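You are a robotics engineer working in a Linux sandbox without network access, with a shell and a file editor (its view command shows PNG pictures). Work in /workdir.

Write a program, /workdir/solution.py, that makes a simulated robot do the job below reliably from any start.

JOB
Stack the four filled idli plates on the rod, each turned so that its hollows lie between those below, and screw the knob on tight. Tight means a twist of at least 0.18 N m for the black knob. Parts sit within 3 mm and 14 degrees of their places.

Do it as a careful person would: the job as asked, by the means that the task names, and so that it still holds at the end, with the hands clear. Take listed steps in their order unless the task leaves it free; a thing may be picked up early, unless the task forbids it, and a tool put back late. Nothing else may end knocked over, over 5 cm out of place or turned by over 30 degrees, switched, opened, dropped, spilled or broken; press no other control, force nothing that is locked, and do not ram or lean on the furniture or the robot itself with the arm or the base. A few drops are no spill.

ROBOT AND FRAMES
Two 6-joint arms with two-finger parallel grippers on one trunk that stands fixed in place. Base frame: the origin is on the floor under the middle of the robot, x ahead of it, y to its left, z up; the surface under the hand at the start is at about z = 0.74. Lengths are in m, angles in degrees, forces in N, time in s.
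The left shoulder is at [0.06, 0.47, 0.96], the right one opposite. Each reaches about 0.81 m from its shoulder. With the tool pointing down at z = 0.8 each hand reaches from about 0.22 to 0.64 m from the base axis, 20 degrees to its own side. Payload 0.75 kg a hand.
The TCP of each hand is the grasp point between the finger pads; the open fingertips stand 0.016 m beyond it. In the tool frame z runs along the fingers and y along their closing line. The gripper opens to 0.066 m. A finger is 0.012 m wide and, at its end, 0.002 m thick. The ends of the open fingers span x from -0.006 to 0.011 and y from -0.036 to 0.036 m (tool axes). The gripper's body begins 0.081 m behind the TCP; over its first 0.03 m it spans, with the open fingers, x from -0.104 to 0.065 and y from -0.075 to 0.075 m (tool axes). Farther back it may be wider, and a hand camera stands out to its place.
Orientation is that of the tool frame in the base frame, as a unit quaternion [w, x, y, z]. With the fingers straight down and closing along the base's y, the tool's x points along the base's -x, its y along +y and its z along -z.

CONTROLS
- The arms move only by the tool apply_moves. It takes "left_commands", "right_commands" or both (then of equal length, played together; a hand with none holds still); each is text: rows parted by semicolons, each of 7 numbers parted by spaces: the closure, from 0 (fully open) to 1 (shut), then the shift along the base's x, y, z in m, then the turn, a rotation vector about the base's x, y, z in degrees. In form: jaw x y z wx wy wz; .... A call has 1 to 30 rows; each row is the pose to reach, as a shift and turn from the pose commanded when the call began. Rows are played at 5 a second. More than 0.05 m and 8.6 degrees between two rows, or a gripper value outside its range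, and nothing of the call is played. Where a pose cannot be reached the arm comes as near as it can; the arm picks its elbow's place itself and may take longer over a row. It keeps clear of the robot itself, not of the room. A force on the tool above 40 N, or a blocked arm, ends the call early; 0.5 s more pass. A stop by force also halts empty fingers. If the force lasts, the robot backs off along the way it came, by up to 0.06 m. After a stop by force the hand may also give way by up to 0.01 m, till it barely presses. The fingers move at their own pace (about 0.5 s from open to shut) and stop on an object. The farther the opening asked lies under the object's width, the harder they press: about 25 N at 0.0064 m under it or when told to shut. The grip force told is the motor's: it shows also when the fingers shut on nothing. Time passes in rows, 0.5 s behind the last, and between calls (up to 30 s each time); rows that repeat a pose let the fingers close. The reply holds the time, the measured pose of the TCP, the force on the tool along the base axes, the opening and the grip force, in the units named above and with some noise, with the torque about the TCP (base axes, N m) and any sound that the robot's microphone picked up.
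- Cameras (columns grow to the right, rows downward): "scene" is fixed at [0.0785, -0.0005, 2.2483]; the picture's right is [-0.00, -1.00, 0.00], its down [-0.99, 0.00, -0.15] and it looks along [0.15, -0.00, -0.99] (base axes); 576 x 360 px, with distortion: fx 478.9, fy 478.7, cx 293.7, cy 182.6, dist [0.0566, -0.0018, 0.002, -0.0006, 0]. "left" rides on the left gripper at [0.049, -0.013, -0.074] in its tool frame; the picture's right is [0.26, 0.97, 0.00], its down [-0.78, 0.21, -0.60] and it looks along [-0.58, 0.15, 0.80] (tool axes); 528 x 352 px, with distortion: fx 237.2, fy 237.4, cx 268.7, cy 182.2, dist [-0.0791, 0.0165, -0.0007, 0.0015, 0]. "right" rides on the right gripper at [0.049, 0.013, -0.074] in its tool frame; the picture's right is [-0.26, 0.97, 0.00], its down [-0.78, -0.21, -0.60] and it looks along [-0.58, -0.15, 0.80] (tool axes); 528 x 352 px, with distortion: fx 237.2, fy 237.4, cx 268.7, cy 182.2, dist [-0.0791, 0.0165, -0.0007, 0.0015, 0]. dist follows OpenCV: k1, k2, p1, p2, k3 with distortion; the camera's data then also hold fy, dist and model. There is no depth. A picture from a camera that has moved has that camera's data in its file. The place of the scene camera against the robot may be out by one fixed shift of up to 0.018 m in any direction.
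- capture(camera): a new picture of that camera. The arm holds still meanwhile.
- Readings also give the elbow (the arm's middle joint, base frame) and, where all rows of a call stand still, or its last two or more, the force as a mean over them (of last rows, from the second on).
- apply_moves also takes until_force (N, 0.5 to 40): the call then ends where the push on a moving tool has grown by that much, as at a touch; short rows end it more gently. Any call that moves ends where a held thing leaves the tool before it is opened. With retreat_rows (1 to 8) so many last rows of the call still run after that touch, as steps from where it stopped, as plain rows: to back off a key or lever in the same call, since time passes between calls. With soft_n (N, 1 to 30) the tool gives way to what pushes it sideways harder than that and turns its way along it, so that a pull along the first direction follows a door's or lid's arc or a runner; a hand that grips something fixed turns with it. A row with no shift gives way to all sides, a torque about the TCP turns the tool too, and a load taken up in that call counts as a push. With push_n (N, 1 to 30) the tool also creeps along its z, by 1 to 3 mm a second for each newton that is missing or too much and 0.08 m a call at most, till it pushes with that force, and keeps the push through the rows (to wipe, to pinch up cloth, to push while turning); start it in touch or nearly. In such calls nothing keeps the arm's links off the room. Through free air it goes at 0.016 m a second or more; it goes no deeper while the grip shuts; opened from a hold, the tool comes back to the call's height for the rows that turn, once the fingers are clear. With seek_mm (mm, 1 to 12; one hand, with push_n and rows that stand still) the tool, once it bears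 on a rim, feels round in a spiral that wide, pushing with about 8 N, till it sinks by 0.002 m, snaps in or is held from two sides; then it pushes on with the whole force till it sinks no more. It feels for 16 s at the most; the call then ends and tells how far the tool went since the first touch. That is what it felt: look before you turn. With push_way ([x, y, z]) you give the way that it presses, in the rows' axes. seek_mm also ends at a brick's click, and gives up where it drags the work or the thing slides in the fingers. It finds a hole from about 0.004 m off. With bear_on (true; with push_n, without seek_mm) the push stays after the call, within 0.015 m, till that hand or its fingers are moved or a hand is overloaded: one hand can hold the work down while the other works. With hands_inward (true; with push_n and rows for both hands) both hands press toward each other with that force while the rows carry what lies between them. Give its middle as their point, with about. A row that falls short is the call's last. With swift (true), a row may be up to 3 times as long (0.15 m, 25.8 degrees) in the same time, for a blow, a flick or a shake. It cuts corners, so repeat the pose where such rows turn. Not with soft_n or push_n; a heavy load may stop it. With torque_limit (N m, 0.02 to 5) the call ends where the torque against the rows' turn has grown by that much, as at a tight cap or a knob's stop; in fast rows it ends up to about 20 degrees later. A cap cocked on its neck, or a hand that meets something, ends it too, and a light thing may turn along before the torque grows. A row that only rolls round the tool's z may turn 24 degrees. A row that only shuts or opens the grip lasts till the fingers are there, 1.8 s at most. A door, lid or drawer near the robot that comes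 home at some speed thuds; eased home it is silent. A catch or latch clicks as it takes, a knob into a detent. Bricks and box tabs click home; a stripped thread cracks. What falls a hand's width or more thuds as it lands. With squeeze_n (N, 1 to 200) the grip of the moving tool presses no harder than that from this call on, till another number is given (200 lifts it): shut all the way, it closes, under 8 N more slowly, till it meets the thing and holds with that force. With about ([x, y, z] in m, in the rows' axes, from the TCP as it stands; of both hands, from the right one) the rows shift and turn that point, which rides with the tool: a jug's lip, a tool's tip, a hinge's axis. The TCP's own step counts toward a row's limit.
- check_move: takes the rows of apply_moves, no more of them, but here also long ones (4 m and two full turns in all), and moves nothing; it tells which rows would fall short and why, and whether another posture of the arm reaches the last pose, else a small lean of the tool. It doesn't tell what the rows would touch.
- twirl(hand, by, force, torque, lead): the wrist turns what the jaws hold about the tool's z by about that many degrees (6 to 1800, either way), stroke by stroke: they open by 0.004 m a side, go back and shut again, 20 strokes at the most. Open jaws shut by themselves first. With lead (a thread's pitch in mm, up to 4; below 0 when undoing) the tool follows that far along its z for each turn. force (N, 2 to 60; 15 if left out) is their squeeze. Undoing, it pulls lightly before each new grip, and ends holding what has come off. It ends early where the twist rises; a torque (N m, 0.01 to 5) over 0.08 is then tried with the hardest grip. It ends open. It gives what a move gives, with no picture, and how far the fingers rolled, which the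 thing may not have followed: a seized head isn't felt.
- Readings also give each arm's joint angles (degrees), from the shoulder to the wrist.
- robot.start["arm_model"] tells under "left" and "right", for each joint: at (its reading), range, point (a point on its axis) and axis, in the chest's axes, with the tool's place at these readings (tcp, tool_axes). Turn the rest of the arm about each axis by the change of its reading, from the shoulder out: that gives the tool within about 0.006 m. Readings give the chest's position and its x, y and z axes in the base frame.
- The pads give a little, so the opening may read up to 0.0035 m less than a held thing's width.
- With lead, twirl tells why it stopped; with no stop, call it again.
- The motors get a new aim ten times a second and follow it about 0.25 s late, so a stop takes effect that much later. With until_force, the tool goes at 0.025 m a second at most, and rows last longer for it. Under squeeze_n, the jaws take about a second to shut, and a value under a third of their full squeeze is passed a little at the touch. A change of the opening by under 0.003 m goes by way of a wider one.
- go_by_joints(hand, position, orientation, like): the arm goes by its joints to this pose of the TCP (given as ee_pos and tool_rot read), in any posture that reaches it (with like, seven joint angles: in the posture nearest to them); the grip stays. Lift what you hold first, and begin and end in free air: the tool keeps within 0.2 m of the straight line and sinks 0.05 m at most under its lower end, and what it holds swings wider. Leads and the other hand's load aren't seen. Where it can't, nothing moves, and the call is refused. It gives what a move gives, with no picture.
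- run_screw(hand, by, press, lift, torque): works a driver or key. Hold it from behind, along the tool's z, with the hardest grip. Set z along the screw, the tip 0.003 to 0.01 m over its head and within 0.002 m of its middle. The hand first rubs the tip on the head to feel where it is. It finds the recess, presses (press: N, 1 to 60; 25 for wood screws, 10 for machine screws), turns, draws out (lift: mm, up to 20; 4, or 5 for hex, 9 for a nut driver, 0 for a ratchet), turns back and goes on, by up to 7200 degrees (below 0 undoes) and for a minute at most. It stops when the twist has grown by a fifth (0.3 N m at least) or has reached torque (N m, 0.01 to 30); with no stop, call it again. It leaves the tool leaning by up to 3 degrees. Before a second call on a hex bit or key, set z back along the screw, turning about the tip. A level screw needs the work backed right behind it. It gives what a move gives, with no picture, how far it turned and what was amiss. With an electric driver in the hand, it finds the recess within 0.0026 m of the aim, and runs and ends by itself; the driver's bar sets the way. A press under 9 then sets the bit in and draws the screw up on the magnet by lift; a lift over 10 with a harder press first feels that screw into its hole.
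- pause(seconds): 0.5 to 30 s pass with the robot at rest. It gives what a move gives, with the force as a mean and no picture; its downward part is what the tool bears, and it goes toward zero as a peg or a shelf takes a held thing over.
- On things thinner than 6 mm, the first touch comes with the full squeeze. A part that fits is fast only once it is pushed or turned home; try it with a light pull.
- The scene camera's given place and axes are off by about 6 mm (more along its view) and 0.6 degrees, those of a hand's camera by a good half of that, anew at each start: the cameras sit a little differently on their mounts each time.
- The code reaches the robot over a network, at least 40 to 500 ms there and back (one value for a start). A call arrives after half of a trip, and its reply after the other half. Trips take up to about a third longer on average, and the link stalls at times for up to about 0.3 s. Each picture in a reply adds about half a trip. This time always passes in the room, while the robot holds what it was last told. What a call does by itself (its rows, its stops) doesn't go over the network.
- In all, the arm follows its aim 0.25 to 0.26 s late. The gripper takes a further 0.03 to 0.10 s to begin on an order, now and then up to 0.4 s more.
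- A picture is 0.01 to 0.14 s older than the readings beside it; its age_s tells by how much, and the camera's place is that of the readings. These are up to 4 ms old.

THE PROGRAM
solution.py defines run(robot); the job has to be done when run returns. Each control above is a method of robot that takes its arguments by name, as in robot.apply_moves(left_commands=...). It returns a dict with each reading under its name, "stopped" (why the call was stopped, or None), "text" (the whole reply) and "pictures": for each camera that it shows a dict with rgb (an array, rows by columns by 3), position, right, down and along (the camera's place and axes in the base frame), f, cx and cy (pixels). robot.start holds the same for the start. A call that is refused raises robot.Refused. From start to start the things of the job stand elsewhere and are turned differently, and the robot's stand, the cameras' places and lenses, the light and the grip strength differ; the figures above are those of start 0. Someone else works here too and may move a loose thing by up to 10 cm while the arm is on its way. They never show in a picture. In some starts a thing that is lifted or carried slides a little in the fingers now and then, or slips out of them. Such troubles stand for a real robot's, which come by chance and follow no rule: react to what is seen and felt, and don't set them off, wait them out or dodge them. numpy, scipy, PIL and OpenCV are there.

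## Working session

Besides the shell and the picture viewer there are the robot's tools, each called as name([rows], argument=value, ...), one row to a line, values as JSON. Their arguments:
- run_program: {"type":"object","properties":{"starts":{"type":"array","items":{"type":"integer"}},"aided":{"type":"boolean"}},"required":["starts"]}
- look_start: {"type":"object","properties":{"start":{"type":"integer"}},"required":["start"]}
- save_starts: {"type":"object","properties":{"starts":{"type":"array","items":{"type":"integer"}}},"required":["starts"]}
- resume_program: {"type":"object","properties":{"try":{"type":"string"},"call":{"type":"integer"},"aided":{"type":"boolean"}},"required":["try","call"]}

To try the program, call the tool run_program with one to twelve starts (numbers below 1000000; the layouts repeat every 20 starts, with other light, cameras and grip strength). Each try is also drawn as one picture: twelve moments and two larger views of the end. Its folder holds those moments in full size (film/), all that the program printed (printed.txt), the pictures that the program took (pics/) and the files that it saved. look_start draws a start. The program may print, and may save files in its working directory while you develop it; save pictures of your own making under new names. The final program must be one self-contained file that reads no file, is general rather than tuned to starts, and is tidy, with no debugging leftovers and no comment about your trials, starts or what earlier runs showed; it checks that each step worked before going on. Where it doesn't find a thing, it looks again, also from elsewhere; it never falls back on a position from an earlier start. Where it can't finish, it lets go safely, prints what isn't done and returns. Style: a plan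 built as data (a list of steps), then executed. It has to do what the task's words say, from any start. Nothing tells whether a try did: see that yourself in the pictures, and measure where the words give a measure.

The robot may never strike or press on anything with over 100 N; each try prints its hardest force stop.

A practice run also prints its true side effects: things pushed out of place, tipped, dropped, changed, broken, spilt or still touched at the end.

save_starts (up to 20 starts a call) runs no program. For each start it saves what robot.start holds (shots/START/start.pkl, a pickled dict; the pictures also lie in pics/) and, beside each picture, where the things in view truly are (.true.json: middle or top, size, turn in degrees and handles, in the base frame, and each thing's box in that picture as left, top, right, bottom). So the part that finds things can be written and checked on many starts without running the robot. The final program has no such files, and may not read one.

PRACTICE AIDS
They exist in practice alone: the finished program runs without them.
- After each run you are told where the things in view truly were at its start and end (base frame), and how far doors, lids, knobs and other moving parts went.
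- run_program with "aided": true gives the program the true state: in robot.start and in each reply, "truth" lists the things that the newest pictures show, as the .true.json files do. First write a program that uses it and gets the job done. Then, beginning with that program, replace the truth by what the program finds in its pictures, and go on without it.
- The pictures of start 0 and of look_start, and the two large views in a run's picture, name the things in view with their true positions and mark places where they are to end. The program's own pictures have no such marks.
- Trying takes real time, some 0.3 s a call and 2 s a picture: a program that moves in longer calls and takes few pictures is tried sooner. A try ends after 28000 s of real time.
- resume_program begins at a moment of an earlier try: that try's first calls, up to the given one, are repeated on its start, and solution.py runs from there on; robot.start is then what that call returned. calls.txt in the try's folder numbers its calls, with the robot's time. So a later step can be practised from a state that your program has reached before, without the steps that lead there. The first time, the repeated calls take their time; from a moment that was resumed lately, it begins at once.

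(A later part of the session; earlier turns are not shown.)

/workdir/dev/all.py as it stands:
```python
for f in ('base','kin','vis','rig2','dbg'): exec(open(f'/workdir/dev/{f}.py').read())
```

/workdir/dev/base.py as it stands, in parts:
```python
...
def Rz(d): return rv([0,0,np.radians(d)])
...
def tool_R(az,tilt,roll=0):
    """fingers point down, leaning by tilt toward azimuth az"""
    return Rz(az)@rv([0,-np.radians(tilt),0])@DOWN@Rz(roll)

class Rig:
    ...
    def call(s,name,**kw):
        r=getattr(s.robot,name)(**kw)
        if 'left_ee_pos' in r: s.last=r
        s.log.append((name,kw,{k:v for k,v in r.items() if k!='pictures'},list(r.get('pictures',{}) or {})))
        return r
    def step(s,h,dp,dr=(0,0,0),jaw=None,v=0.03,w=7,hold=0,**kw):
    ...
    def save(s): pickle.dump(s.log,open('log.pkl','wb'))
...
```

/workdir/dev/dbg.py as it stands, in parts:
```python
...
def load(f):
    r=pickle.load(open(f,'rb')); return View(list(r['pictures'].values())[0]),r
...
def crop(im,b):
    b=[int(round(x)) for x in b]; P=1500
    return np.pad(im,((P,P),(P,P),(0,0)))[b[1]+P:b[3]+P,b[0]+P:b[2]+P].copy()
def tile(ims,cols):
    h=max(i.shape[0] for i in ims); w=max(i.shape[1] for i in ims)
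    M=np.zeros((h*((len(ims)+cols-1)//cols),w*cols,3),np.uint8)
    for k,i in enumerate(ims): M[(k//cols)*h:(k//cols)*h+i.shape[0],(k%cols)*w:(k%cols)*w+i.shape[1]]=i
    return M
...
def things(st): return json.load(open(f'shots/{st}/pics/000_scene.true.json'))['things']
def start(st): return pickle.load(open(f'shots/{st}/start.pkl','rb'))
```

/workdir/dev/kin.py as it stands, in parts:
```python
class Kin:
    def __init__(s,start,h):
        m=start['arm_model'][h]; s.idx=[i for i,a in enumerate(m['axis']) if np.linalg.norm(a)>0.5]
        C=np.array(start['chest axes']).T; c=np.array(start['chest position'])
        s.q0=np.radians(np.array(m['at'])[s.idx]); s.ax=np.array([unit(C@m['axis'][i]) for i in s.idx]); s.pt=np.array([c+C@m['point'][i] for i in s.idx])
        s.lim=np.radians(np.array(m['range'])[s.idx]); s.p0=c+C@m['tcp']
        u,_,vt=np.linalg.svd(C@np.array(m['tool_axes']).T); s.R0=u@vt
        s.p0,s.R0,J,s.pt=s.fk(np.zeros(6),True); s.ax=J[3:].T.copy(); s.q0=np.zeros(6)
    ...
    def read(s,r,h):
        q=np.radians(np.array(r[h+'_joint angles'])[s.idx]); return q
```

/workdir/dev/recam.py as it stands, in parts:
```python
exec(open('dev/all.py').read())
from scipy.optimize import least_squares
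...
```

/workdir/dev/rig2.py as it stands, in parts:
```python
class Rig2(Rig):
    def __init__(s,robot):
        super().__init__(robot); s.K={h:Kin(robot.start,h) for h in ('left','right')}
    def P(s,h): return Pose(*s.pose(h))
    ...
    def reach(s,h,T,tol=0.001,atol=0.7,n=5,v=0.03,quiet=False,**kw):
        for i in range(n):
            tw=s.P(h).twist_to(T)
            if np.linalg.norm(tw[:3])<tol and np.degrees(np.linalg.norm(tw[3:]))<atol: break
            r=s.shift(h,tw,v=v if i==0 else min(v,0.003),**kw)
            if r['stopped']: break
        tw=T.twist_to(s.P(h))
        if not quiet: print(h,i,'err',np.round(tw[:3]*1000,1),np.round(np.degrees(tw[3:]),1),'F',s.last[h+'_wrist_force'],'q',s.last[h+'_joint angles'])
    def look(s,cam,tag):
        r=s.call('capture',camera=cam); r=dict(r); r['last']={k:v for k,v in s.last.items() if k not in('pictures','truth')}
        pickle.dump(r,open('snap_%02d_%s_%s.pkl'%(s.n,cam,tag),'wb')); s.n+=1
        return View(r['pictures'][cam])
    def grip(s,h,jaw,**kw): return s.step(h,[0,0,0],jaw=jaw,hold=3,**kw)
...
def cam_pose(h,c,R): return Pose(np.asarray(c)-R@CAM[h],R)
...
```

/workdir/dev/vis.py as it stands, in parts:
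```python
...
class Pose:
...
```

View /workdir/start0/pics/000_scene.png

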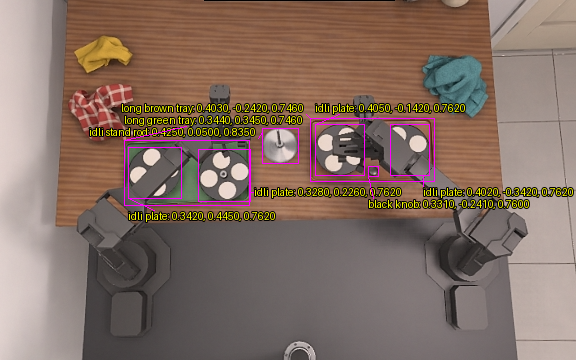

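```bash
cd /workdir; python3 - <<'E'
exec(open('dev/all.py').read())
print(json.dumps(json.load(open('shots/0/pics/000_scene.true.json')),indent=0)[:2500].replace('\n',' '))
for s in range(20):
    T=things(s)
    st=[t for t in T if 'stand' in t['name']]
    kn=[t for t in T if 'knob' in t['name']]
    if not st: print(s,'no stand'); continue
    c=np.array(st[0]['centre'][:2])
    k=np.array(kn[0]['centre'][:2]) if kn else np.zeros(2)
    L=np.array([0.06,0.47]);R=np.array([0.06,-0.47])
    print(s,c,'rL %.3f rR %.3f'%(np.linalg.norm(c-L),np.linalg.norm(c-R)),'knob',k,'rL %.3f rR %.3f'%(np.linalg.norm(k-L),np.linalg.norm(k-R)))
print(start(0)['arm_model']['left'])
E
ls runs/006_start15; cat runs/006_start15/printed.txt
```

```text
{ "time_s": 0.0, "things": [ { "name": "idli stand rod", "centre": [ 0.425, 0.05, 0.835 ], "size": [ 0.116, 0.116, 0.19 ], "yaw": -91.0, "tilt": 0, "foot_top_z": [ 0.74, 0.93 ], "box": [ 262, 128, 298, 163 ] }, { "name": "idli plate", "centre": [ 0.342, 0.445, 0.762 ], "size": [ 0.164, 0.164, 0.036 ], "yaw": 101.0, "tilt": 0, "foot_top_z": [ 0.744, 0.78 ], "box": [ 128, 147, 181, 198 ] }, { "name": "idli plate", "centre": [ 0.328, 0.226, 0.762 ], "size": [ 0.164, 0.164, 0.036 ], "yaw": -169.0, "tilt": 1, "foot_top_z": [ 0.743, 0.781 ], "box": [ 198, 149, 250, 201 ] }, { "name": "idli plate", "centre": [ 0.405, -0.142, 0.762 ], "size": [ 0.164, 0.164, 0.036 ], "yaw": 152.0, "tilt": 0, "foot_top_z": [ 0.744, 0.78 ], "box": [ 315, 124, 364, 175 ] }, { "name": "idli plate", "centre": [ 0.402, -0.342, 0.762 ], "size": [ 0.164, 0.164, 0.036 ], "yaw": 110.0, "tilt": 0, "foot_top_z": [ 0.744, 0.78 ], "box": [ 390, 124, 429, 175 ] }, { "name": "black knob", "centre": [ 0.331, -0.241, 0.76 ], "size": [ 0.032, 0.032, 0.033 ], "yaw": 89.0, "tilt": 0, "foot_top_z":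 [ 0.744, 0.777 ], "box": [ 368, 166, 378, 176 ] }, { "name": "long green tray", "centre": [ 0.344, 0.345, 0.746 ], "size": [ 0.39, 0.2, 0.013 ], "yaw": -89.0, "tilt": 0, "foot_top_z": [ 0.74, 0.753 ], "box": [ 124, 140, 249, 205 ] }, { "name": "long brown tray", "centre": [ 0.403, -0.242, 0.746 ], "size": [ 0.39, 0.2, 0.013 ], "yaw": -91.0, "tilt": 0, "foot_top_z": [ 0.74, 0.753 ], "box": [ 310, 118, 434, 181 ] } ] }
0 [0.42 0.05] rL 0.556 rR 0.635 knob [ 0.33 -0.24] rL 0.761 rR 0.355
1 [0.46 0.09] rL 0.547 rR 0.688 knob [ 0.39 -0.23] rL 0.770 rR 0.410
2 [0.47 0.06] rL 0.582 rR 0.675 knob [ 0.34 -0.23] rL 0.749 rR 0.367
3 [0.5  0.07] rL 0.595 rR 0.695 knob [ 0.42 -0.21] rL 0.773 rR 0.442
4 [0.52 0.04] rL 0.630 rR 0.685 knob [ 0.33 -0.27] rL 0.790 rR 0.330
5 [0.42 0.  ] rL 0.593 rR 0.595 knob [ 0.32 -0.33] rL 0.842 rR 0.297
6 [0.47 0.1 ] rL 0.546 rR 0.704 knob [ 0.35 -0.19] rL 0.724 rR 0.402
7 [0.53 0.1 ] rL 0.597 rR 0.738 knob [ 0.36 -0.25] rL 0.776 rR 0.371
8 [ 0.53 -0.03] rL 0.683 rR 0.645 knob [ 0.4  -0.33] rL 0.869 rR 0.370
9 [ 0.47 -0.03] rL 0.643 rR 0.604 knob [ 0.35 -0.32] rL 0.845 rR 0.324
10 [0.45 0.05] rL 0.575 rR 0.648 knob [ 0.37 -0.23] rL 0.768 rR 0.387
11 [ 0.42 -0.01] rL 0.595 rR 0.587 knob [ 0.38 -0.32] rL 0.849 rR 0.351
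12 [0.53 0.03] rL 0.645 rR 0.688 knob [ 0.4  -0.28] rL 0.819 rR 0.387
13 [0.48 0.15] rL 0.525 rR 0.752 knob [ 0.3  -0.15] rL 0.663 rR 0.406
14 [ 0.47 -0.06] rL 0.675 rR 0.579 knob [ 0.27 -0.38] rL 0.875 rR 0.233
15 [0.41 0.02] rL 0.572 rR 0.606 knob [ 0.32 -0.28] rL 0.793 rR 0.320
16 [0.44 0.09] rL 0.540 rR 0.677 knob [ 0.36 -0.23] rL 0.766 rR 0.381
17 [0.49 0.03] rL 0.618 rR 0.655 knob [ 0.36 -0.31] rL 0.835 rR 0.342
18 [0.39 0.06] rL 0.522 rR 0.627 knob [ 0.36 -0.24] rL 0.774 rR 0.375
19 [0.48 0.1 ] rL 0.559 rR 0.714 knob [ 0.4 -0.2] rL 0.750 rR 0.434
{'at': [42.04, 13.52, 0.0, 83.95, -0.02, 83.27, 41.9], 'range': [[-175.0, 175.0], [-104.0, 70.0], [0.0, 0.0], [2.0, 178.0], [-175.0, 175.0], [-105.0, 126.0], [-175.0, 175.0]], 'point': [[0.06, 0.47, -0.048], [0.06, 0.47, 0.0], [0.06, 0.47, 0.0], [0.1551, 0.3843, 0.2778], [0.3024, 0.2515, 0.2518], [0.376, 0.1851, 0.2388], [0.3751, 0.186, 0.134]], 'axis': [[0.0, 0.0, -1.0], [0.6696, 0.7427, 0.0], [0.0, 0.0, 0.0], [0.6696, 0.7427, 0.0], [-0.7364, 0.6639, 0.13], [0.6696, 0.7427, 0.0003], [0.0094, -0.0089, 0.9999]], 'slides': [False, False, False, False, False, False, False], 'tcp': [0.3742, 0.1869, 0.039], 'tool_axes': [[-1.0, 0.0016, 0.0086], [0.0017, 1.0, 0.0089], [-0.0086, 0.0089, -0.9999]]}
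calls.txt
film
film.png
log.pkl
pics
printed.txt
snap_00_left_look.pkl
snap_01_left_pre.pkl
snap_02_left_pre2.pkl
snap_03_left_at.pkl
snap_04_left_gripped.pkl
snap_05_left_lifted.pkl
snap_06_right_obs0.pkl
snap_07_right_obs1.pkl
snap_08_right_obs2.pkl
snap_09_right_obs3.pkl
snap_10_scene_x.pkl
solution.py
left 0 err [0.7 0.1 5.9] [ 0.2  1.5 -0.1] F [5.5, -2.6, 3.5] q [23.4, -3.3, 0.0, 114.1, 16.2, 68.0, -82.5]
left 0 err [-0.5  0.3  4.9] [-0.1 -0.8 -0.2] F [1.9, -1.0, 5.3] q [11.3, 5.6, 0.0, 128.1, 39.2, 52.1, -115.4]
  plate [333.4 257.  758. ] axis [2.5 0.9] yaw 36.5 support 0.86 rms 0.12
left 4 err [-1.  -0.8 -1.1] [-0.2  0.3  0.1] F [-1.0, 0.9, -7.4] q [6.2, 22.9, 0.0, 128.6, 64.7, 59.5, -143.2]
  plate [337.7 256.2 761. ] axis [2.4 1.3] yaw 36.3 support 0.66 rms 0.14
left 0 err [3.  0.3 9.2] [-0.  -1.  -0.2] F [-6.5, 1.5, 5.4] q [9.6, 26.3, 0.0, 127.6, 69.5, 56.7, -146.8]
[ 0.00047075  0.00043426 -0.00010892] 0.60546875
left 4 err [ 0.7 -0.7  1.2] [-0.1 -0.1 -0.1] F [-4.5, -0.7, 13.0] q [9.8, 31.7, 0.0, 127.0, 72.5, 55.5, -151.5]
[ 0.00215709  0.00116274 -0.00017309] 0.5390625
0.0212 33.5 [-2.9, -0.9, 12.9]
[ 0.00048062  0.00183957 -0.00016064] 0.5234375
left 1 err [-3.4  1.5 -3. ] [ 0.5  0.8 -0.3] F [0.8, 0.6, -9.7] q [9.8, 17.2, 0.0, 128.2, 63.9, 60.7, -135.8]
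[-2.77563703e-04 -5.90295676e-05  2.05624626e-04] 0.54296875
left 1 err [ 2.5 -0.5  5.7] [-0.3 -1.   0.2] F [11.6, -2.5, -3.5] q [9.7, -3.8, 0.0, 116.5, 53.4, 77.6, -106.9]
left 4 err [ 0.3  0.4 -2.3] [ 0.2  0.3 -0.2] F [5.9, -3.8, 0.9] q [40.1, 21.6, 0.0, 85.0, 52.4, 46.3, -72.7]
right 1 err [ 1.1 -0.5 -0.1] [ 0.1 -0.   0.4] F [7.9, 8.8, 3.7] q [49.7, -4.4, 0.0, 101.2, 11.8, 49.8, -20.6]
  plate [415.7  26.2 995.4] axis [-1.  -1.2] yaw 49.5 support 0.79 rms 0.13
right 1 err [ 0.5 -2.7 -5. ] [ 0.   0.4 -0.6] F [-5.3, -4.4, 2.1] q [48.6, -0.8, 0.0, 118.5, 42.8, 18.3, -51.5]
right 1 err [ 0.5 -0.  -0.4] [ 0.4  0.2 -0.3] F [0.1, 2.3, 6.2] q [47.8, 8.7, 0.0, 126.8, 140.6, 25.0, -150.4]
right 1 err [ 1.  -0.1 -0.8] [ 0.4  0.2 -0.2] F [-5.2, -5.7, 5.6] q [47.6, 21.7, 0.0, 123.8, 156.1, 45.8, -166.2]
```

```bash
cd /workdir; cat > dev/e4.py <<'E'
def tr(g,name,quiet=False):
    t=[x for x in g.last['truth'] if name in x['name']]
    if not quiet: print('   truth',[(x['name'],x['centre'],x['yaw'],x['tilt'],{k:v for k,v in x.items() if k not in('name','centre','yaw','tilt','size','box')}) for x in t])
    return np.array(t[0]['centre']) if t else None
SH={'left':np.array([0.06,0.47,0.96]),'right':np.array([0.06,-0.47,0.96])}
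def radial(h,p): return np.degrees(np.arctan2(*(p-SH[h])[1::-1]))
def run(robot):
    g=Rig2(robot); h='right'; o='left'
    st=tr(g,'stand'); st[2]=0.74
    g.reach(o,Pose([0.25,0.25,1.05],tool_R(-45,0)),n=1)
    az=radial(h,st)+30; d=Rz(az)@[1,0,0]; R=tool_R(az,50)
    g.reach(h,Pose(st+[0,0,0.27]-0.1*d,tool_R(az,40)),n=1)
    g.reach(h,Pose(st+[0,0,0.2]-0.06*d,R),n=2)
    g.look(h,'rodpre'); g.look('scene','a'); g.step(h,[0,0,0])
    st=tr(g,'stand'); st[2]=0.74
    g.reach(h,Pose(st+[0,0,0.16],R),v=0.01,tol=0.002)
    g.look(h,'rodat')
    r=g.grip(h,1.0); print(r[h+'_opening'],r[h+'_gripper_force'],r[h+'_wrist_force']); tr(g,'stand')
    g.look(h,'rodgrip')
    g.reach(h,Pose(st+[0,0,0.19],R),v=0.005,n=2); tr(g,'stand')
    to=np.array([0.375,st[1],0.74])
    g.reach(h,Pose(to+[0,0,0.19],R),v=0.01,n=2); tr(g,'stand')
    g.reach(h,Pose(to+[0,0,0.158],R),v=0.003,n=2); tr(g,'stand')
    g.grip(h,0.0); tr(g,'stand')
    g.reach(h,Pose(to+[0,0,0.2]-0.07*d,R),v=0.01,n=1); 
    g.reach(h,Pose(to+[0,0,0.26]-0.15*d,tool_R(az,20)),n=1); 
    g.look('scene','b'); g.step(h,[0,0,0])
    kn=tr(g,'knob'); 
    az=radial(h,to); R=tool_R(az,0)
    g.reach(h,Pose(kn+[0,0,0.08],R),n=3); g.look(h,'knobpre'); g.step(h,[0,0,0]); kn=tr(g,'knob')
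    g.reach(h,Pose(kn+[0,0,0.04],R),n=3); g.look(h,'knobpre2')
    g.reach(h,Pose(kn+[0,0,0.012],R),v=0.005); g.look(h,'knobat')
    r=g.grip(h,1.0); print(r[h+'_opening'],r[h+'_gripper_force'],r[h+'_wrist_force']); tr(g,'knob')
    g.look(h,'knobgrip')
    g.reach(h,Pose(kn+[0,0,0.12],R),n=1); tr(g,'knob')
    c=np.array([0.3,-0.03,1.05])
    g.reach(h,Pose(c+[0,-0.15,0],R),n=1)
    g.reach(h,Pose(c,tool_R(80,80)),n=2); tr(g,'knob')
    g.reach(o,cam_pose(o,c+[0,0.14,0.03],tool_R(-90,50)),n=2); g.look(o,'under')
    g.reach(h,Pose(c,tool_R(80,100)),n=2); g.look(o,'under2')
    g.reach(h,Pose(c,tool_R(60,40)),n=2); g.look(o,'under3')
    g.reach(h,Pose(c,tool_R(0,0)),n=2); g.look(o,'side')
    g.reach(h,Pose(c,tool_R(90,10)),n=2); g.look(o,'side2')
    g.save()
E
cat dev/base.py dev/kin.py dev/vis.py dev/rig2.py dev/e4.py > solution.py; python3 - <<'E'
exec(open('dev/all.py').read())
for t in things(14): print(t)
E
```

```text
{'name': 'idli stand rod', 'centre': [0.473, -0.064, 0.835], 'size': [0.116, 0.116, 0.19], 'yaw': -64.0, 'tilt': 0, 'foot_top_z': [0.74, 0.93], 'box': [294, 253, 345, 305]}
{'name': 'idli plate', 'centre': [0.344, 0.362, 0.762], 'size': [0.164, 0.164, 0.036], 'yaw': 101.0, 'tilt': 0, 'foot_top_z': [0.744, 0.78], 'box': [440, 151, 509, 214]}
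{'name': 'idli plate', 'centre': [0.347, 0.162, 0.762], 'size': [0.164, 0.164, 0.036], 'yaw': 123.0, 'tilt': 0, 'foot_top_z': [0.744, 0.78], 'box': [362, 170, 431, 235]}
{'name': 'idli plate', 'centre': [0.359, -0.289, 0.762], 'size': [0.164, 0.164, 0.036], 'yaw': 145.0, 'tilt': 0, 'foot_top_z': [0.744, 0.78], 'box': [175, 219, 248, 290]}
{'name': 'idli plate', 'centre': [0.33, -0.487, 0.762], 'size': [0.164, 0.164, 0.036], 'yaw': 103.0, 'tilt': 0, 'foot_top_z': [0.744, 0.78], 'box': [83, 228, 159, 301]}
{'name': 'black knob', 'centre': [0.274, -0.378, 0.76], 'size': [0.032, 0.032, 0.033], 'yaw': 82.0, 'tilt': 0, 'foot_top_z': [0.744, 0.777], 'box': [159, 219, 173, 235]}
{'name': 'long brown tray', 'centre': [0.345, -0.388, 0.746], 'size': [0.39, 0.2, 0.013], 'yaw': -98.0, 'tilt': 0, 'foot_top_z': [0.74, 0.753], 'box': [76, 209, 256, 314]}
{'name': 'long green tray', 'centre': [0.346, 0.262, 0.746], 'size': [0.39, 0.2, 0.013], 'yaw': -89.0, 'tilt': 0, 'foot_top_z': [0.74, 0.753], 'box': [347, 139, 526, 253]}
```

run_program(starts=[14], aided=true)

```text
start 14: the program ran to its end; ended at 83 s after 56 calls; force stops 0; side effects: idli knob is still touched; picture: runs/007_start14/film.png
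truly, at the start (base frame, m): idli stand rod middle [0.473, -0.064, 0.835], turned -64.0 degrees; idli plate middle [0.344, 0.362, 0.762], turned 101.0 degrees; idli plate middle [0.347, 0.162, 0.762], turned 123.0 degrees; idli plate middle [0.359, -0.289, 0.762], turned 145.0 degrees; idli plate middle [0.33, -0.487, 0.762], turned 103.0 degrees; black knob middle [0.274, -0.378, 0.76], turned 82.0 degrees; long brown tray middle [0.345, -0.388, 0.746], turned -98.0 degrees; long green tray middle [0.346, 0.262, 0.746], turned -89.0 degrees
truly, at the end (base frame, m): idli stand rod middle [0.37, -0.061, 0.835], turned -64.0 degrees; idli plate middle [0.344, 0.362, 0.762], turned 101.0 degrees; idli plate middle [0.347, 0.162, 0.762], turned 123.0 degrees; idli plate middle [0.359, -0.289, 0.762], turned 145.0 degrees; idli plate middle [0.33, -0.487, 0.762], turned 103.0 degrees; black knob middle [0.319, -0.036, 1.028], turned 114.0 degrees; long green tray middle [0.346, 0.262, 0.746], turned -89.0 degrees
li stand rod', [0.468, -0.062, 0.865], -64.0, 2, {'foot_top_z': [0.767, 0.962]})]
right 1 err [-0.6 -1.3  7.3] [ 0.1 -0.7 -0.2] F [6.4, 5.3, -5.3] q [43.4, 13.6, 0.0, 111.5, 70.3, 24.5, -90.0]
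   truth [('idli stand rod', [0.37, -0.065, 0.874], -64.0, 3, {'foot_top_z': [0.776, 0.973]})]
right 1 err [-1.3 -0.2  3.5] [ 0.5 -0.  -0.4] F [-2.3, -2.7, 4.8] q [43.4, 18.0, 0.0, 113.3, 84.0, 23.4, -104.3]
   truth [('idli stand rod', [0.367, -0.064, 0.837], -64.0, 3, {'foot_top_z': [0.739, 0.936]})]
   truth [('idli stand rod', [0.37, -0.061, 0.835], -64.0, 0, {'foot_top_z': [0.74, 0.93]})]
right 0 err [  2.9   3.1 -10.3] [-0.6  1.  -0.3] F [7.5, 7.8, -3.9] q [37.0, 6.6, 0.0, 122.9, 74.9, 28.8, -98.9]
right 0 err [-1.5 -3.5 -0.4] [0.1 0.6 0.7] F [0.4, -0.3, -6.7] q [36.6, -5.4, 0.0, 110.2, 14.8, 60.5, -44.2]
   truth [('black knob', [0.274, -0.378, 0.76], 82.0, 0, {'foot_top_z': [0.744, 0.777]})]
right 2 err [-0.7 -2.3 -2.2] [ 0.   0.3 -0.2] F [-1.5, -2.0, 2.5] q [22.8, -4.6, 0.0, 143.6, 0.0, 41.3, -29.2]
   truth [('black knob', [0.274, -0.378, 0.76], 82.0, 0, {'foot_top_z': [0.744, 0.777]})]
right 2 err [-1.2  0.8 -1.6] [0.1 0.1 0.3] F [2.8, 2.1, 2.1] q [23.5, 3.6, 0.0, 145.5, 0.1, 31.0, -29.1]
right 2 err [0.8 0.2 0. ] [-0.1 -0.4 -0.2] F [3.0, 0.9, 6.0] q [23.4, 9.9, 0.0, 145.9, -0.4, 23.9, -28.1]
0.0301 26.9 [1.4, 2.7, 4.3]
   truth [('black knob', [0.273, -0.377, 0.761], 81.0, 0, {'foot_top_z': [0.744, 0.777]})]
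right 0 err [-5.1 -3.1 -8.4] [-0.9  1.5 -0.3] F [-0.4, -0.7, -8.2] q [23.3, -10.3, 0.0, 140.8, -0.4, 51.3, -28.3]
   truth [('black knob', [0.268, -0.383, 0.862], 81.0, 2, {'foot_top_z': [0.845, 0.879]})]
right 0 err [ 5.  -0.7  1.6] [ 0.3 -0.5  0.3] F [-6.5, -8.6, -5.7] q [49.9, 3.4, 0.0, 87.4, -0.3, 88.7, -2.6]
right 1 err [-1.3  1.9 -0.1] [0.2 0.3 0.1] F [-0.6, 1.2, 3.9] q [50.4, 3.1, 0.0, 121.8, 125.7, 36.9, -137.2]
   truth [('black knob', [0.289, -0.015, 1.038], 151.0, 77, {'foot_top_z': [1.013, 1.063]})]
left 1 err [ 0.4 -1.   0.8] [-0.4  0.2  0. ] F [-7.1, 7.1, -2.4] q [49.3, 6.7, 0.0, 93.4, 43.8, 46.7, -61.9]
right 1 err [ 1.3 -0.2 -0.4] [ 0.1  0.  -0.3] F [2.1, 1.6, 5.3] q [50.0, 12.5, 0.0, 126.1, 147.2, 64.4, -158.7]
right 1 err [ 0.8 -0.2 -0.2] [-0.3  0.1 -0.1] F [-5.2, -11.0, -5.3] q [61.8, 3.6, 0.0, 96.4, -1.9, 40.4, 2.8]
right 1 err [1.1 1.7 0.5] [-0.3 -0.1 -0.1] F [-0.2, 0.8, 2.8] q [61.5, 32.8, 0.0, 43.6, -0.2, 103.9, 61.5]
right 1 err [ 20.8 -10.7 -11.2] [-1.6  0.8 -3.6] F [28.7, 6.7, 1.8] q [56.8, 24.7, 0.0, 59.8, 4.8, 88.6, -29.5]
```

```bash
cd /workdir; head -12 runs/007_start14/printed.txt; ls runs/007_start14; python3 - <<'E'
exec(open('dev/all.py').read())
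fs=sorted(glob.glob('runs/007_start14/snap_*.pkl'))
ims=[load(f)[0].rgb for f in fs if 'scene' not in f]
print([f.split('/')[-1] for f in fs if 'scene' not in f])
save(tile(ims,3))
E
```

```text
   truth [('idli stand rod', [0.473, -0.064, 0.835], -64.0, 0, {'foot_top_z': [0.74, 0.93]})]
left 0 err [ 0.7 -1.2  1.3] [-0.   1.4 -0. ] F [6.3, -7.6, 4.0] q [48.5, -12.0, 0.0, 104.8, 1.1, 88.1, 3.4]
right 0 err [-4.8 -1.6 -3.1] [0.1 1.  0.3] F [-11.2, -4.4, -3.2] q [27.7, 9.5, 0.0, 97.0, 37.8, 51.3, -65.2]
right 1 err [2.5 0.3 1.1] [ 0.2 -0.2 -0. ] F [1.9, 1.3, 4.3] q [29.3, 19.0, 0.0, 102.3, 64.2, 37.2, -91.5]
   truth [('idli stand rod', [0.473, -0.064, 0.835], -64.0, 0, {'foot_top_z': [0.74, 0.93]})]
right 2 err [0.6 0.9 0.1] [-0.2  0.1 -0.1] F [-10.1, -6.3, 1.7] q [34.9, 30.0, 0.0, 92.5, 64.8, 32.5, -88.8]
0.0052 27.3 [-4.3, -3.9, 2.8]
   truth [('idli stand rod', [0.467, -0.063, 0.835], -64.0, 0, {'foot_top_z': [0.74, 0.931]})]
right 1 err [-0.5  1.5 -1.6] [-0.2  0.4  0.4] F [0.1, 0.5, -9.2] q [34.9, 27.4, 0.0, 90.7, 58.9, 35.2, -82.0]
   truth [('idli stand rod', [0.468, -0.062, 0.865], -64.0, 2, {'foot_top_z': [0.767, 0.962]})]
right 1 err [-0.6 -1.3  7.3] [ 0.1 -0.7 -0.2] F [6.4, 5.3, -5.3] q [43.4, 13.6, 0.0, 111.5, 70.3, 24.5, -90.0]
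   truth [('idli stand rod', [0.37, -0.065, 0.874], -64.0, 3, {'foot_top_z': [0.776, 0.973]})]
calls.txt
film
film.png
log.pkl
pics
printed.txt
snap_00_right_rodpre.pkl
snap_01_scene_a.pkl
snap_02_right_rodat.pkl
snap_03_right_rodgrip.pkl
snap_04_scene_b.pkl
snap_05_right_knobpre.pkl
snap_06_right_knobpre2.pkl
snap_07_right_knobat.pkl
snap_08_right_knobgrip.pkl
snap_09_left_under.pkl
snap_10_left_under2.pkl
snap_11_left_under3.pkl
snap_12_left_side.pkl
snap_13_left_side2.pkl
solution.py
['snap_00_right_rodpre.pkl', 'snap_02_right_rodat.pkl', 'snap_03_right_rodgrip.pkl', 'snap_05_right_knobpre.pkl', 'snap_06_right_knobpre2.pkl', 'snap_07_right_knobat.pkl', 'snap_08_right_knobgrip.pkl', 'snap_09_left_under.pkl', 'snap_10_left_under2.pkl', 'snap_11_left_under3.pkl', 'snap_12_left_side.pkl', 'snap_13_left_side2.pkl']
```

View /tmp/m0.png

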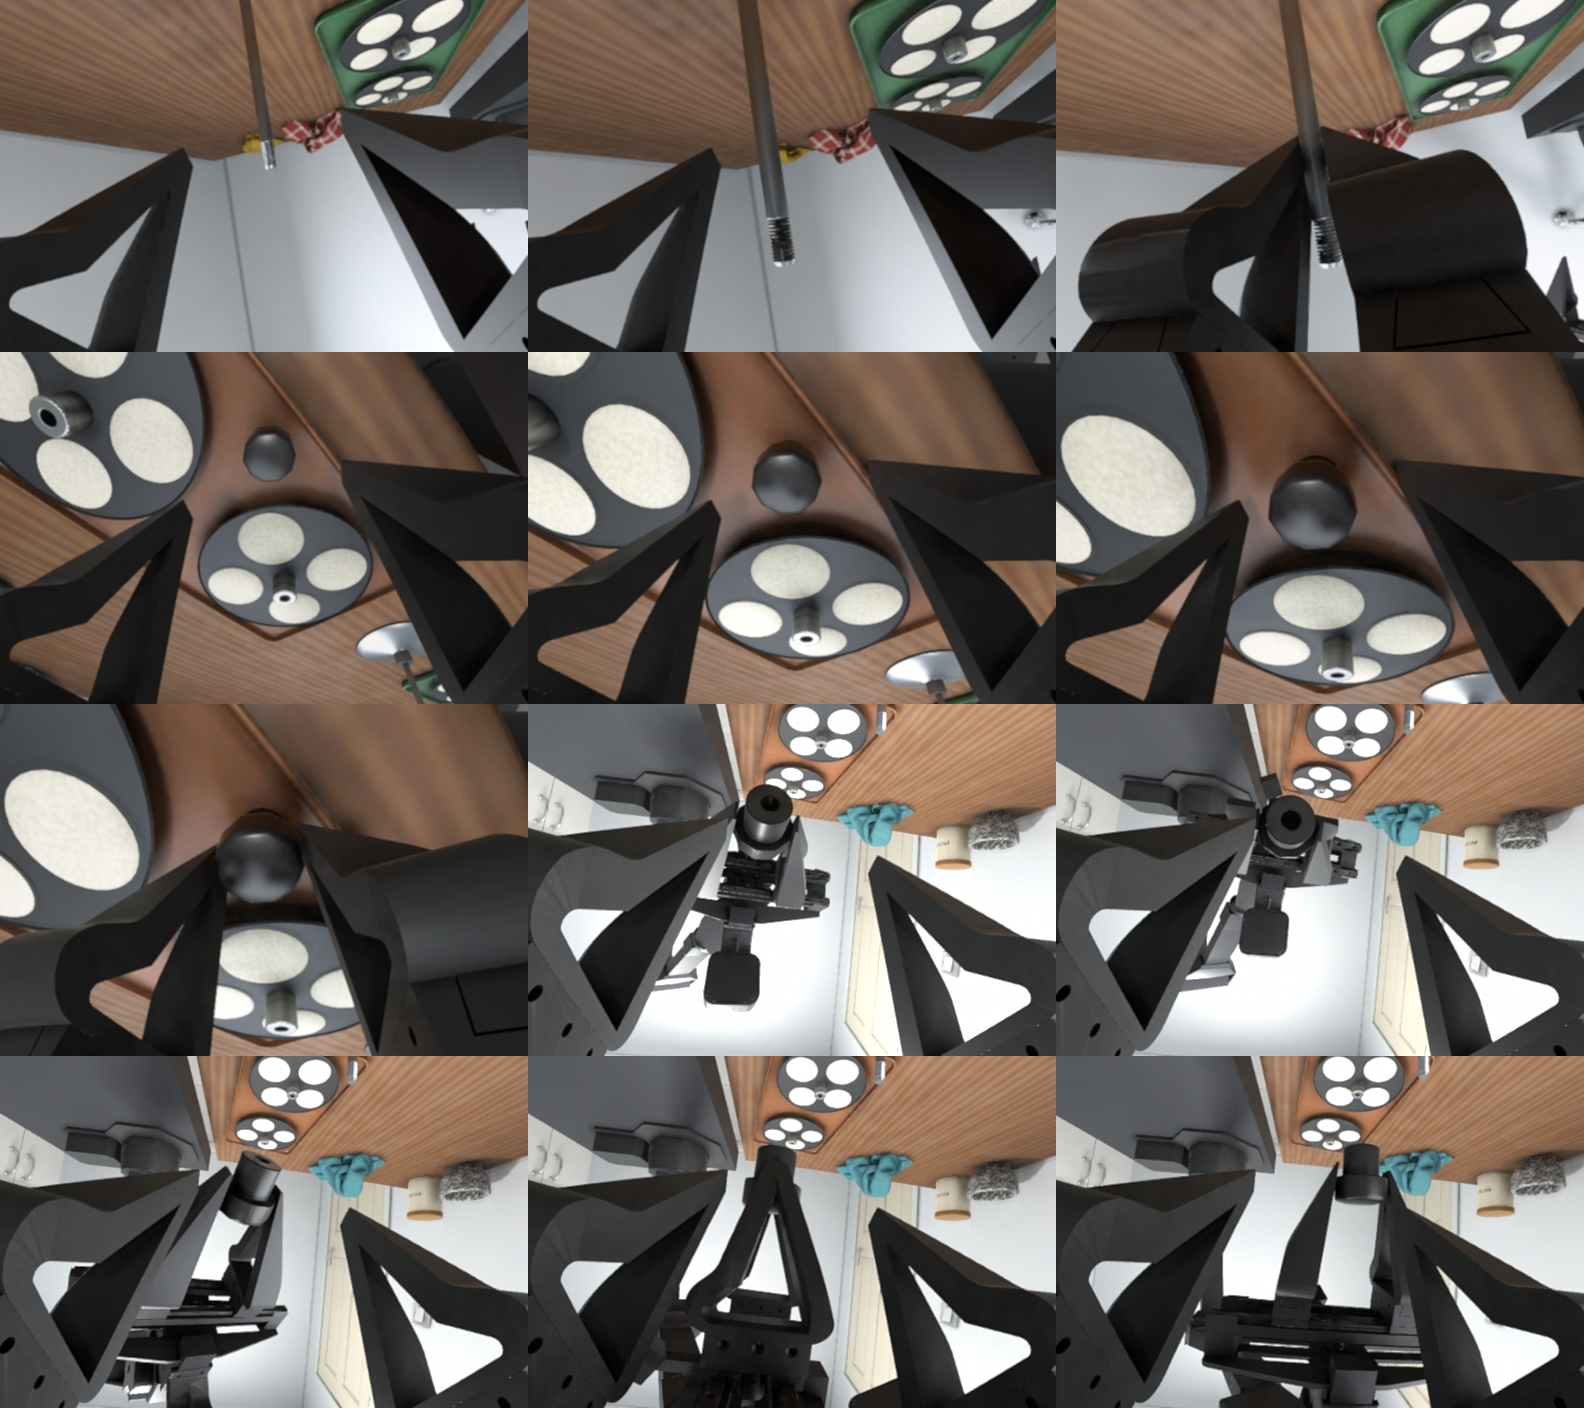

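```bash
cd /workdir; cat runs/007_start14/calls.txt | tail -32; python3 - <<'E'
exec(open('dev/all.py').read())
fs=sorted(glob.glob('runs/007_start14/snap_*.pkl'))
ims=[]
def z(f,c,r=50,s=5,g=0.55):
    v,_=load(fs[f]); im=crop(v.rgb,[c[0]-r,c[1]-r,c[0]+r,c[1]+r]); im=255*(im/255)**g
    return cv2.resize(im,None,fx=s,fy=s,interpolation=cv2.INTER_CUBIC)
save(tile([z(9,(238,120)),z(10,(232,122)),z(11,(250,130)),z(13,(305,120)),z(12,(248,120)),z(2,(252,235))],3))
E
```

```text
25 41.6 s apply_moves
26 42.8 s apply_moves
27 43.0 s capture
28 44.0 s apply_moves
29 45.1 s apply_moves
30 46.2 s apply_moves
31 47.1 s apply_moves
32 47.3 s capture
33 49.5 s apply_moves
34 50.4 s apply_moves
35 50.5 s capture
36 52.4 s apply_moves
37 52.6 s capture
38 54.1 s apply_moves
39 56.9 s apply_moves
40 60.0 s apply_moves
41 61.2 s apply_moves
42 63.9 s apply_moves
43 65.1 s apply_moves
44 65.3 s capture
45 66.6 s apply_moves
46 67.5 s apply_moves
47 67.7 s capture
48 70.8 s apply_moves
49 72.1 s apply_moves
50 72.3 s capture
51 75.3 s apply_moves
52 76.4 s apply_moves
53 76.5 s capture
54 80.0 s apply_moves
55 82.6 s apply_moves
56 82.8 s capture
```

View /tmp/m0.png

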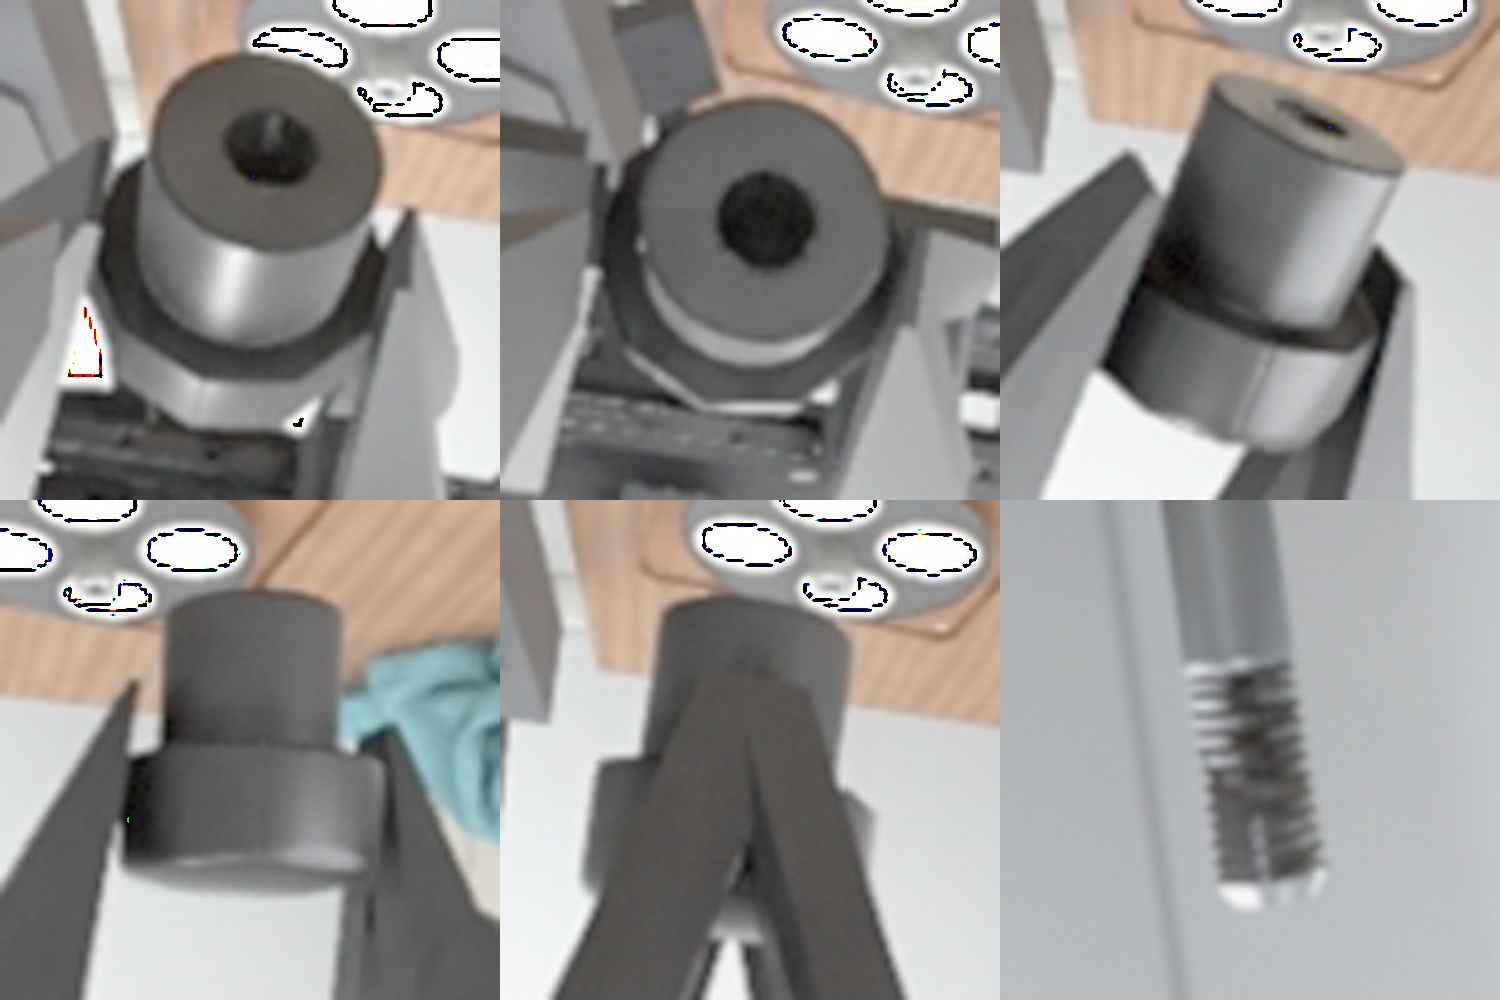

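```bash
cd /workdir; sed -i "s/super().__init__(robot); s.K={h:Kin(robot.start,h) for h in ('left','right')}/super().__init__(robot); s.K={h:Kin(robot.start,h) for h in ('left','right')} if 'arm_model' in robot.start else None/" dev/rig2.py
head -7 dev/e4.py | sed -n 1,6p > dev/aid.py; cat dev/aid.py
cat > dev/e5.py <<'E'
def both(g):
    s=[x for x in g.last['truth'] if 'stand' in x['name']][0]; k=[x for x in g.last['truth'] if 'knob' in x['name']][0]
    print('   t %.1f stand'%g.last['t'],s['centre'],s['yaw'],s['tilt'],'knob',k['centre'],k['yaw'],k['tilt'],k['foot_top_z'],'F',g.last['right_wrist_force'],'M',g.last['right_moment'],'tcp',g.last['right_ee_pos'],g.last['right_opening'])
    return np.array(s['centre']),np.array(k['centre'])
def run(robot):
    print(robot.start.keys())
    g=Rig2(robot); h='right'; o='left'; g.jaw[h]=1.0
    g.look('scene','a'); g.step(h,[0,0,0])
    st=tr(g,'stand'); R=g.P(h).R
    g.reach(h,Pose([0.3,-0.2,1.0],R),n=1)
    g.reach(h,Pose(st+[0,0,0.15],R),n=2)
    g.reach(o,cam_pose(o,st+[0.03,0.17,0.15],tool_R(-100,45)),n=2); g.look(o,'obs'); g.step(h,[0,0,0])
    for i in range(14):
        s,k=both(g); gap=k[2]-0.0165-0.93
        d=s-k; d[2]=-min(0.004,max(gap-0.002,0))
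        if gap<0.004 and np.abs(d[:2]).max()<0.0005: break
        g.step(h,d*[0.7,0.7,1],v=0.002)
    g.look(o,'above')
    for i in range(6):
        g.step(h,[0,0,-0.002],v=0.001); both(g)
    g.look(o,'on')
    g.grip(h,0.3); both(g); g.look(o,'open')
    r=g.call('pause',seconds=3); both(g)
    for i in range(3):
        r=g.call('twirl',hand=h,by=720,force=15,torque=0.25,lead=1.25); print(r['text']); both(g); g.look(o,'tw')
    g.save()
E
cat dev/base.py dev/kin.py dev/vis.py dev/rig2.py dev/aid.py dev/e5.py > solution.py
```

```text
def tr(g,name,quiet=False):
    t=[x for x in g.last['truth'] if name in x['name']]
    if not quiet: print('   truth',[(x['name'],x['centre'],x['yaw'],x['tilt'],{k:v for k,v in x.items() if k not in('name','centre','yaw','tilt','size','box')}) for x in t])
    return np.array(t[0]['centre']) if t else None
SH={'left':np.array([0.06,0.47,0.96]),'right':np.array([0.06,-0.47,0.96])}
def radial(h,p): return np.degrees(np.arctan2(*(p-SH[h])[1::-1]))
```

resume_program(try="007_start14", call=38, aided=true)

```text
start 14: the program ran to its end; ended at 170 s after 29 calls; force stops 0; side effects: none; picture: runs/008_start14/film.png
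truly, at the start (base frame, m): idli stand rod middle [0.473, -0.064, 0.835], turned -64.0 degrees; idli plate middle [0.344, 0.362, 0.762], turned 101.0 degrees; idli plate middle [0.347, 0.162, 0.762], turned 123.0 degrees; idli plate middle [0.359, -0.289, 0.762], turned 145.0 degrees; idli plate middle [0.33, -0.487, 0.762], turned 103.0 degrees; black knob middle [0.274, -0.378, 0.76], turned 82.0 degrees; long brown tray middle [0.345, -0.388, 0.746], turned -98.0 degrees; long green tray middle [0.346, 0.262, 0.746], turned -89.0 degrees
truly, at the end (base frame, m): idli stand rod middle [0.367, -0.053, 0.835], turned -173.0 degrees; idli plate middle [0.344, 0.362, 0.762], turned 101.0 degrees; idli plate middle [0.347, 0.162, 0.762], turned 123.0 degrees; idli plate middle [0.359, -0.289, 0.762], turned 145.0 degrees; idli plate middle [0.33, -0.487, 0.762], turned 103.0 degrees; black knob middle [0.367, -0.053, 0.938], turned -63.0 degrees; long green tray middle [0.346, 0.262, 0.746], turned -89.0 degrees; long brown tray middle [0.345, -0.388, 0.746], turned -98.0 degrees
.0, 58.9, 1.8, 88.6, 175.3]
right_elbow: [0.1938, -0.296, 1.1723]
chest position: [-0.0001, -0.0001, 0.96]
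chest axes: [[1.0, 0.0, 0.0], [0.0, 1.0, 0.0], [0.0, 0.0, 1.0]]
fingers rolled: 153.0
strokes: 5
stopped: the arm has no room for the strokes
   t 114.3 stand [0.367, -0.053, 0.835] -173.0 0 knob [0.367, -0.053, 0.938] -63.0 0 [0.921, 0.954] F [2.1, 5.4, 2.1] M [-0.21, -0.04, 0.04] tcp [0.3673, -0.0611, 0.9538] 0.0303
t: 165.1
left_ee_pos: [0.3999, 0.0189, 0.9601]
left_tool_rot: [0.241, 0.703, 0.599, -0.298]
left_wrist_force: [-0.2, 0.3, 0.4]
left_moment: [-0.01, 0.01, -0.01]
left_opening: 0.066
left_gripper_force: 0.0
left_joint angles: [40.5, 28.7, 0.0, 79.4, 47.4, 56.4, -80.6]
left_elbow: [0.2065, 0.3419, 1.1958]
right_ee_pos: [0.3683, -0.0622, 0.9851]
right_tool_rot: [-0.013, 0.879, 0.476, -0.03]
right_wrist_force: [-3.7, -3.4, -2.9]
right_moment: [0.16, -0.26, -0.04]
right_opening: 0.0659
right_gripper_force: 0.0
right_joint angles: [51.9, 34.8, 0.0, 52.9, 2.7, 94.8, 175.1]
right_elbow: [0.1961, -0.2958, 1.1731]
chest position: [-0.0001, -0.0001, 0.96]
chest axes: [[1.0, 0.0, 0.0], [0.0, 1.0, 0.0], [0.0, 0.0, 1.0]]
stopped: the force on the tool changed by as much as was asked; the commanded pose is now the measured one
fingers rolled: 2.0
strokes: 2
   t 165.1 stand [0.367, -0.053, 0.835] -173.0 0 knob [0.367, -0.053, 0.938] -63.0 0 [0.921, 0.954] F [-3.7, -3.4, -2.9] M [0.16, -0.26, -0.04] tcp [0.3683, -0.0622, 0.9851] 0.0659
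t: 170.1
left_ee_pos: [0.3999, 0.0189, 0.9601]
left_tool_rot: [0.241, 0.703, 0.599, -0.298]
left_wrist_force: [-0.1, 0.3, 0.1]
left_mean force: [-0.32, -0.2, 0.25]
left_moment: [0.02, 0.0, -0.01]
left_opening: 0.066
left_gripper_force: 0.1
left_joint angles: [40.5, 28.7, 0.0, 79.4, 47.4, 56.4, -80.6]
left_elbow: [0.2065, 0.3419, 1.1958]
right_ee_pos: [0.3682, -0.0623, 0.9865]
right_tool_rot: [-0.014, 0.879, 0.476, -0.03]
right_wrist_force: [3.0, 2.6, 0.2]
right_mean force: [2.15, 2.93, -0.28]
right_moment: [-0.15, 0.17, 0.01]
right_opening: 0.0009
right_gripper_force: 0.0
right_joint angles: [51.8, 34.7, 0.0, 52.7, 2.8, 95.0, 175.1]
right_elbow: [0.1964, -0.2979, 1.1696]
chest position: [-0.0001, -0.0001, 0.96]
chest axes: [[1.0, 0.0, 0.0], [0.0, 1.0, 0.0], [0.0, 0.0, 1.0]]
fingers rolled: 0.0
strokes: 0
stopped: the jaws are shut, and hold nothing
   t 170.1 stand [0.367, -0.053, 0.835] -173.0 0 knob [0.367, -0.053, 0.938] -63.0 0 [0.921, 0.954] F [3.0, 2.6, 0.2] M [-0.15, 0.17, 0.01] tcp [0.3682, -0.0623, 0.9865] 0.0009
```

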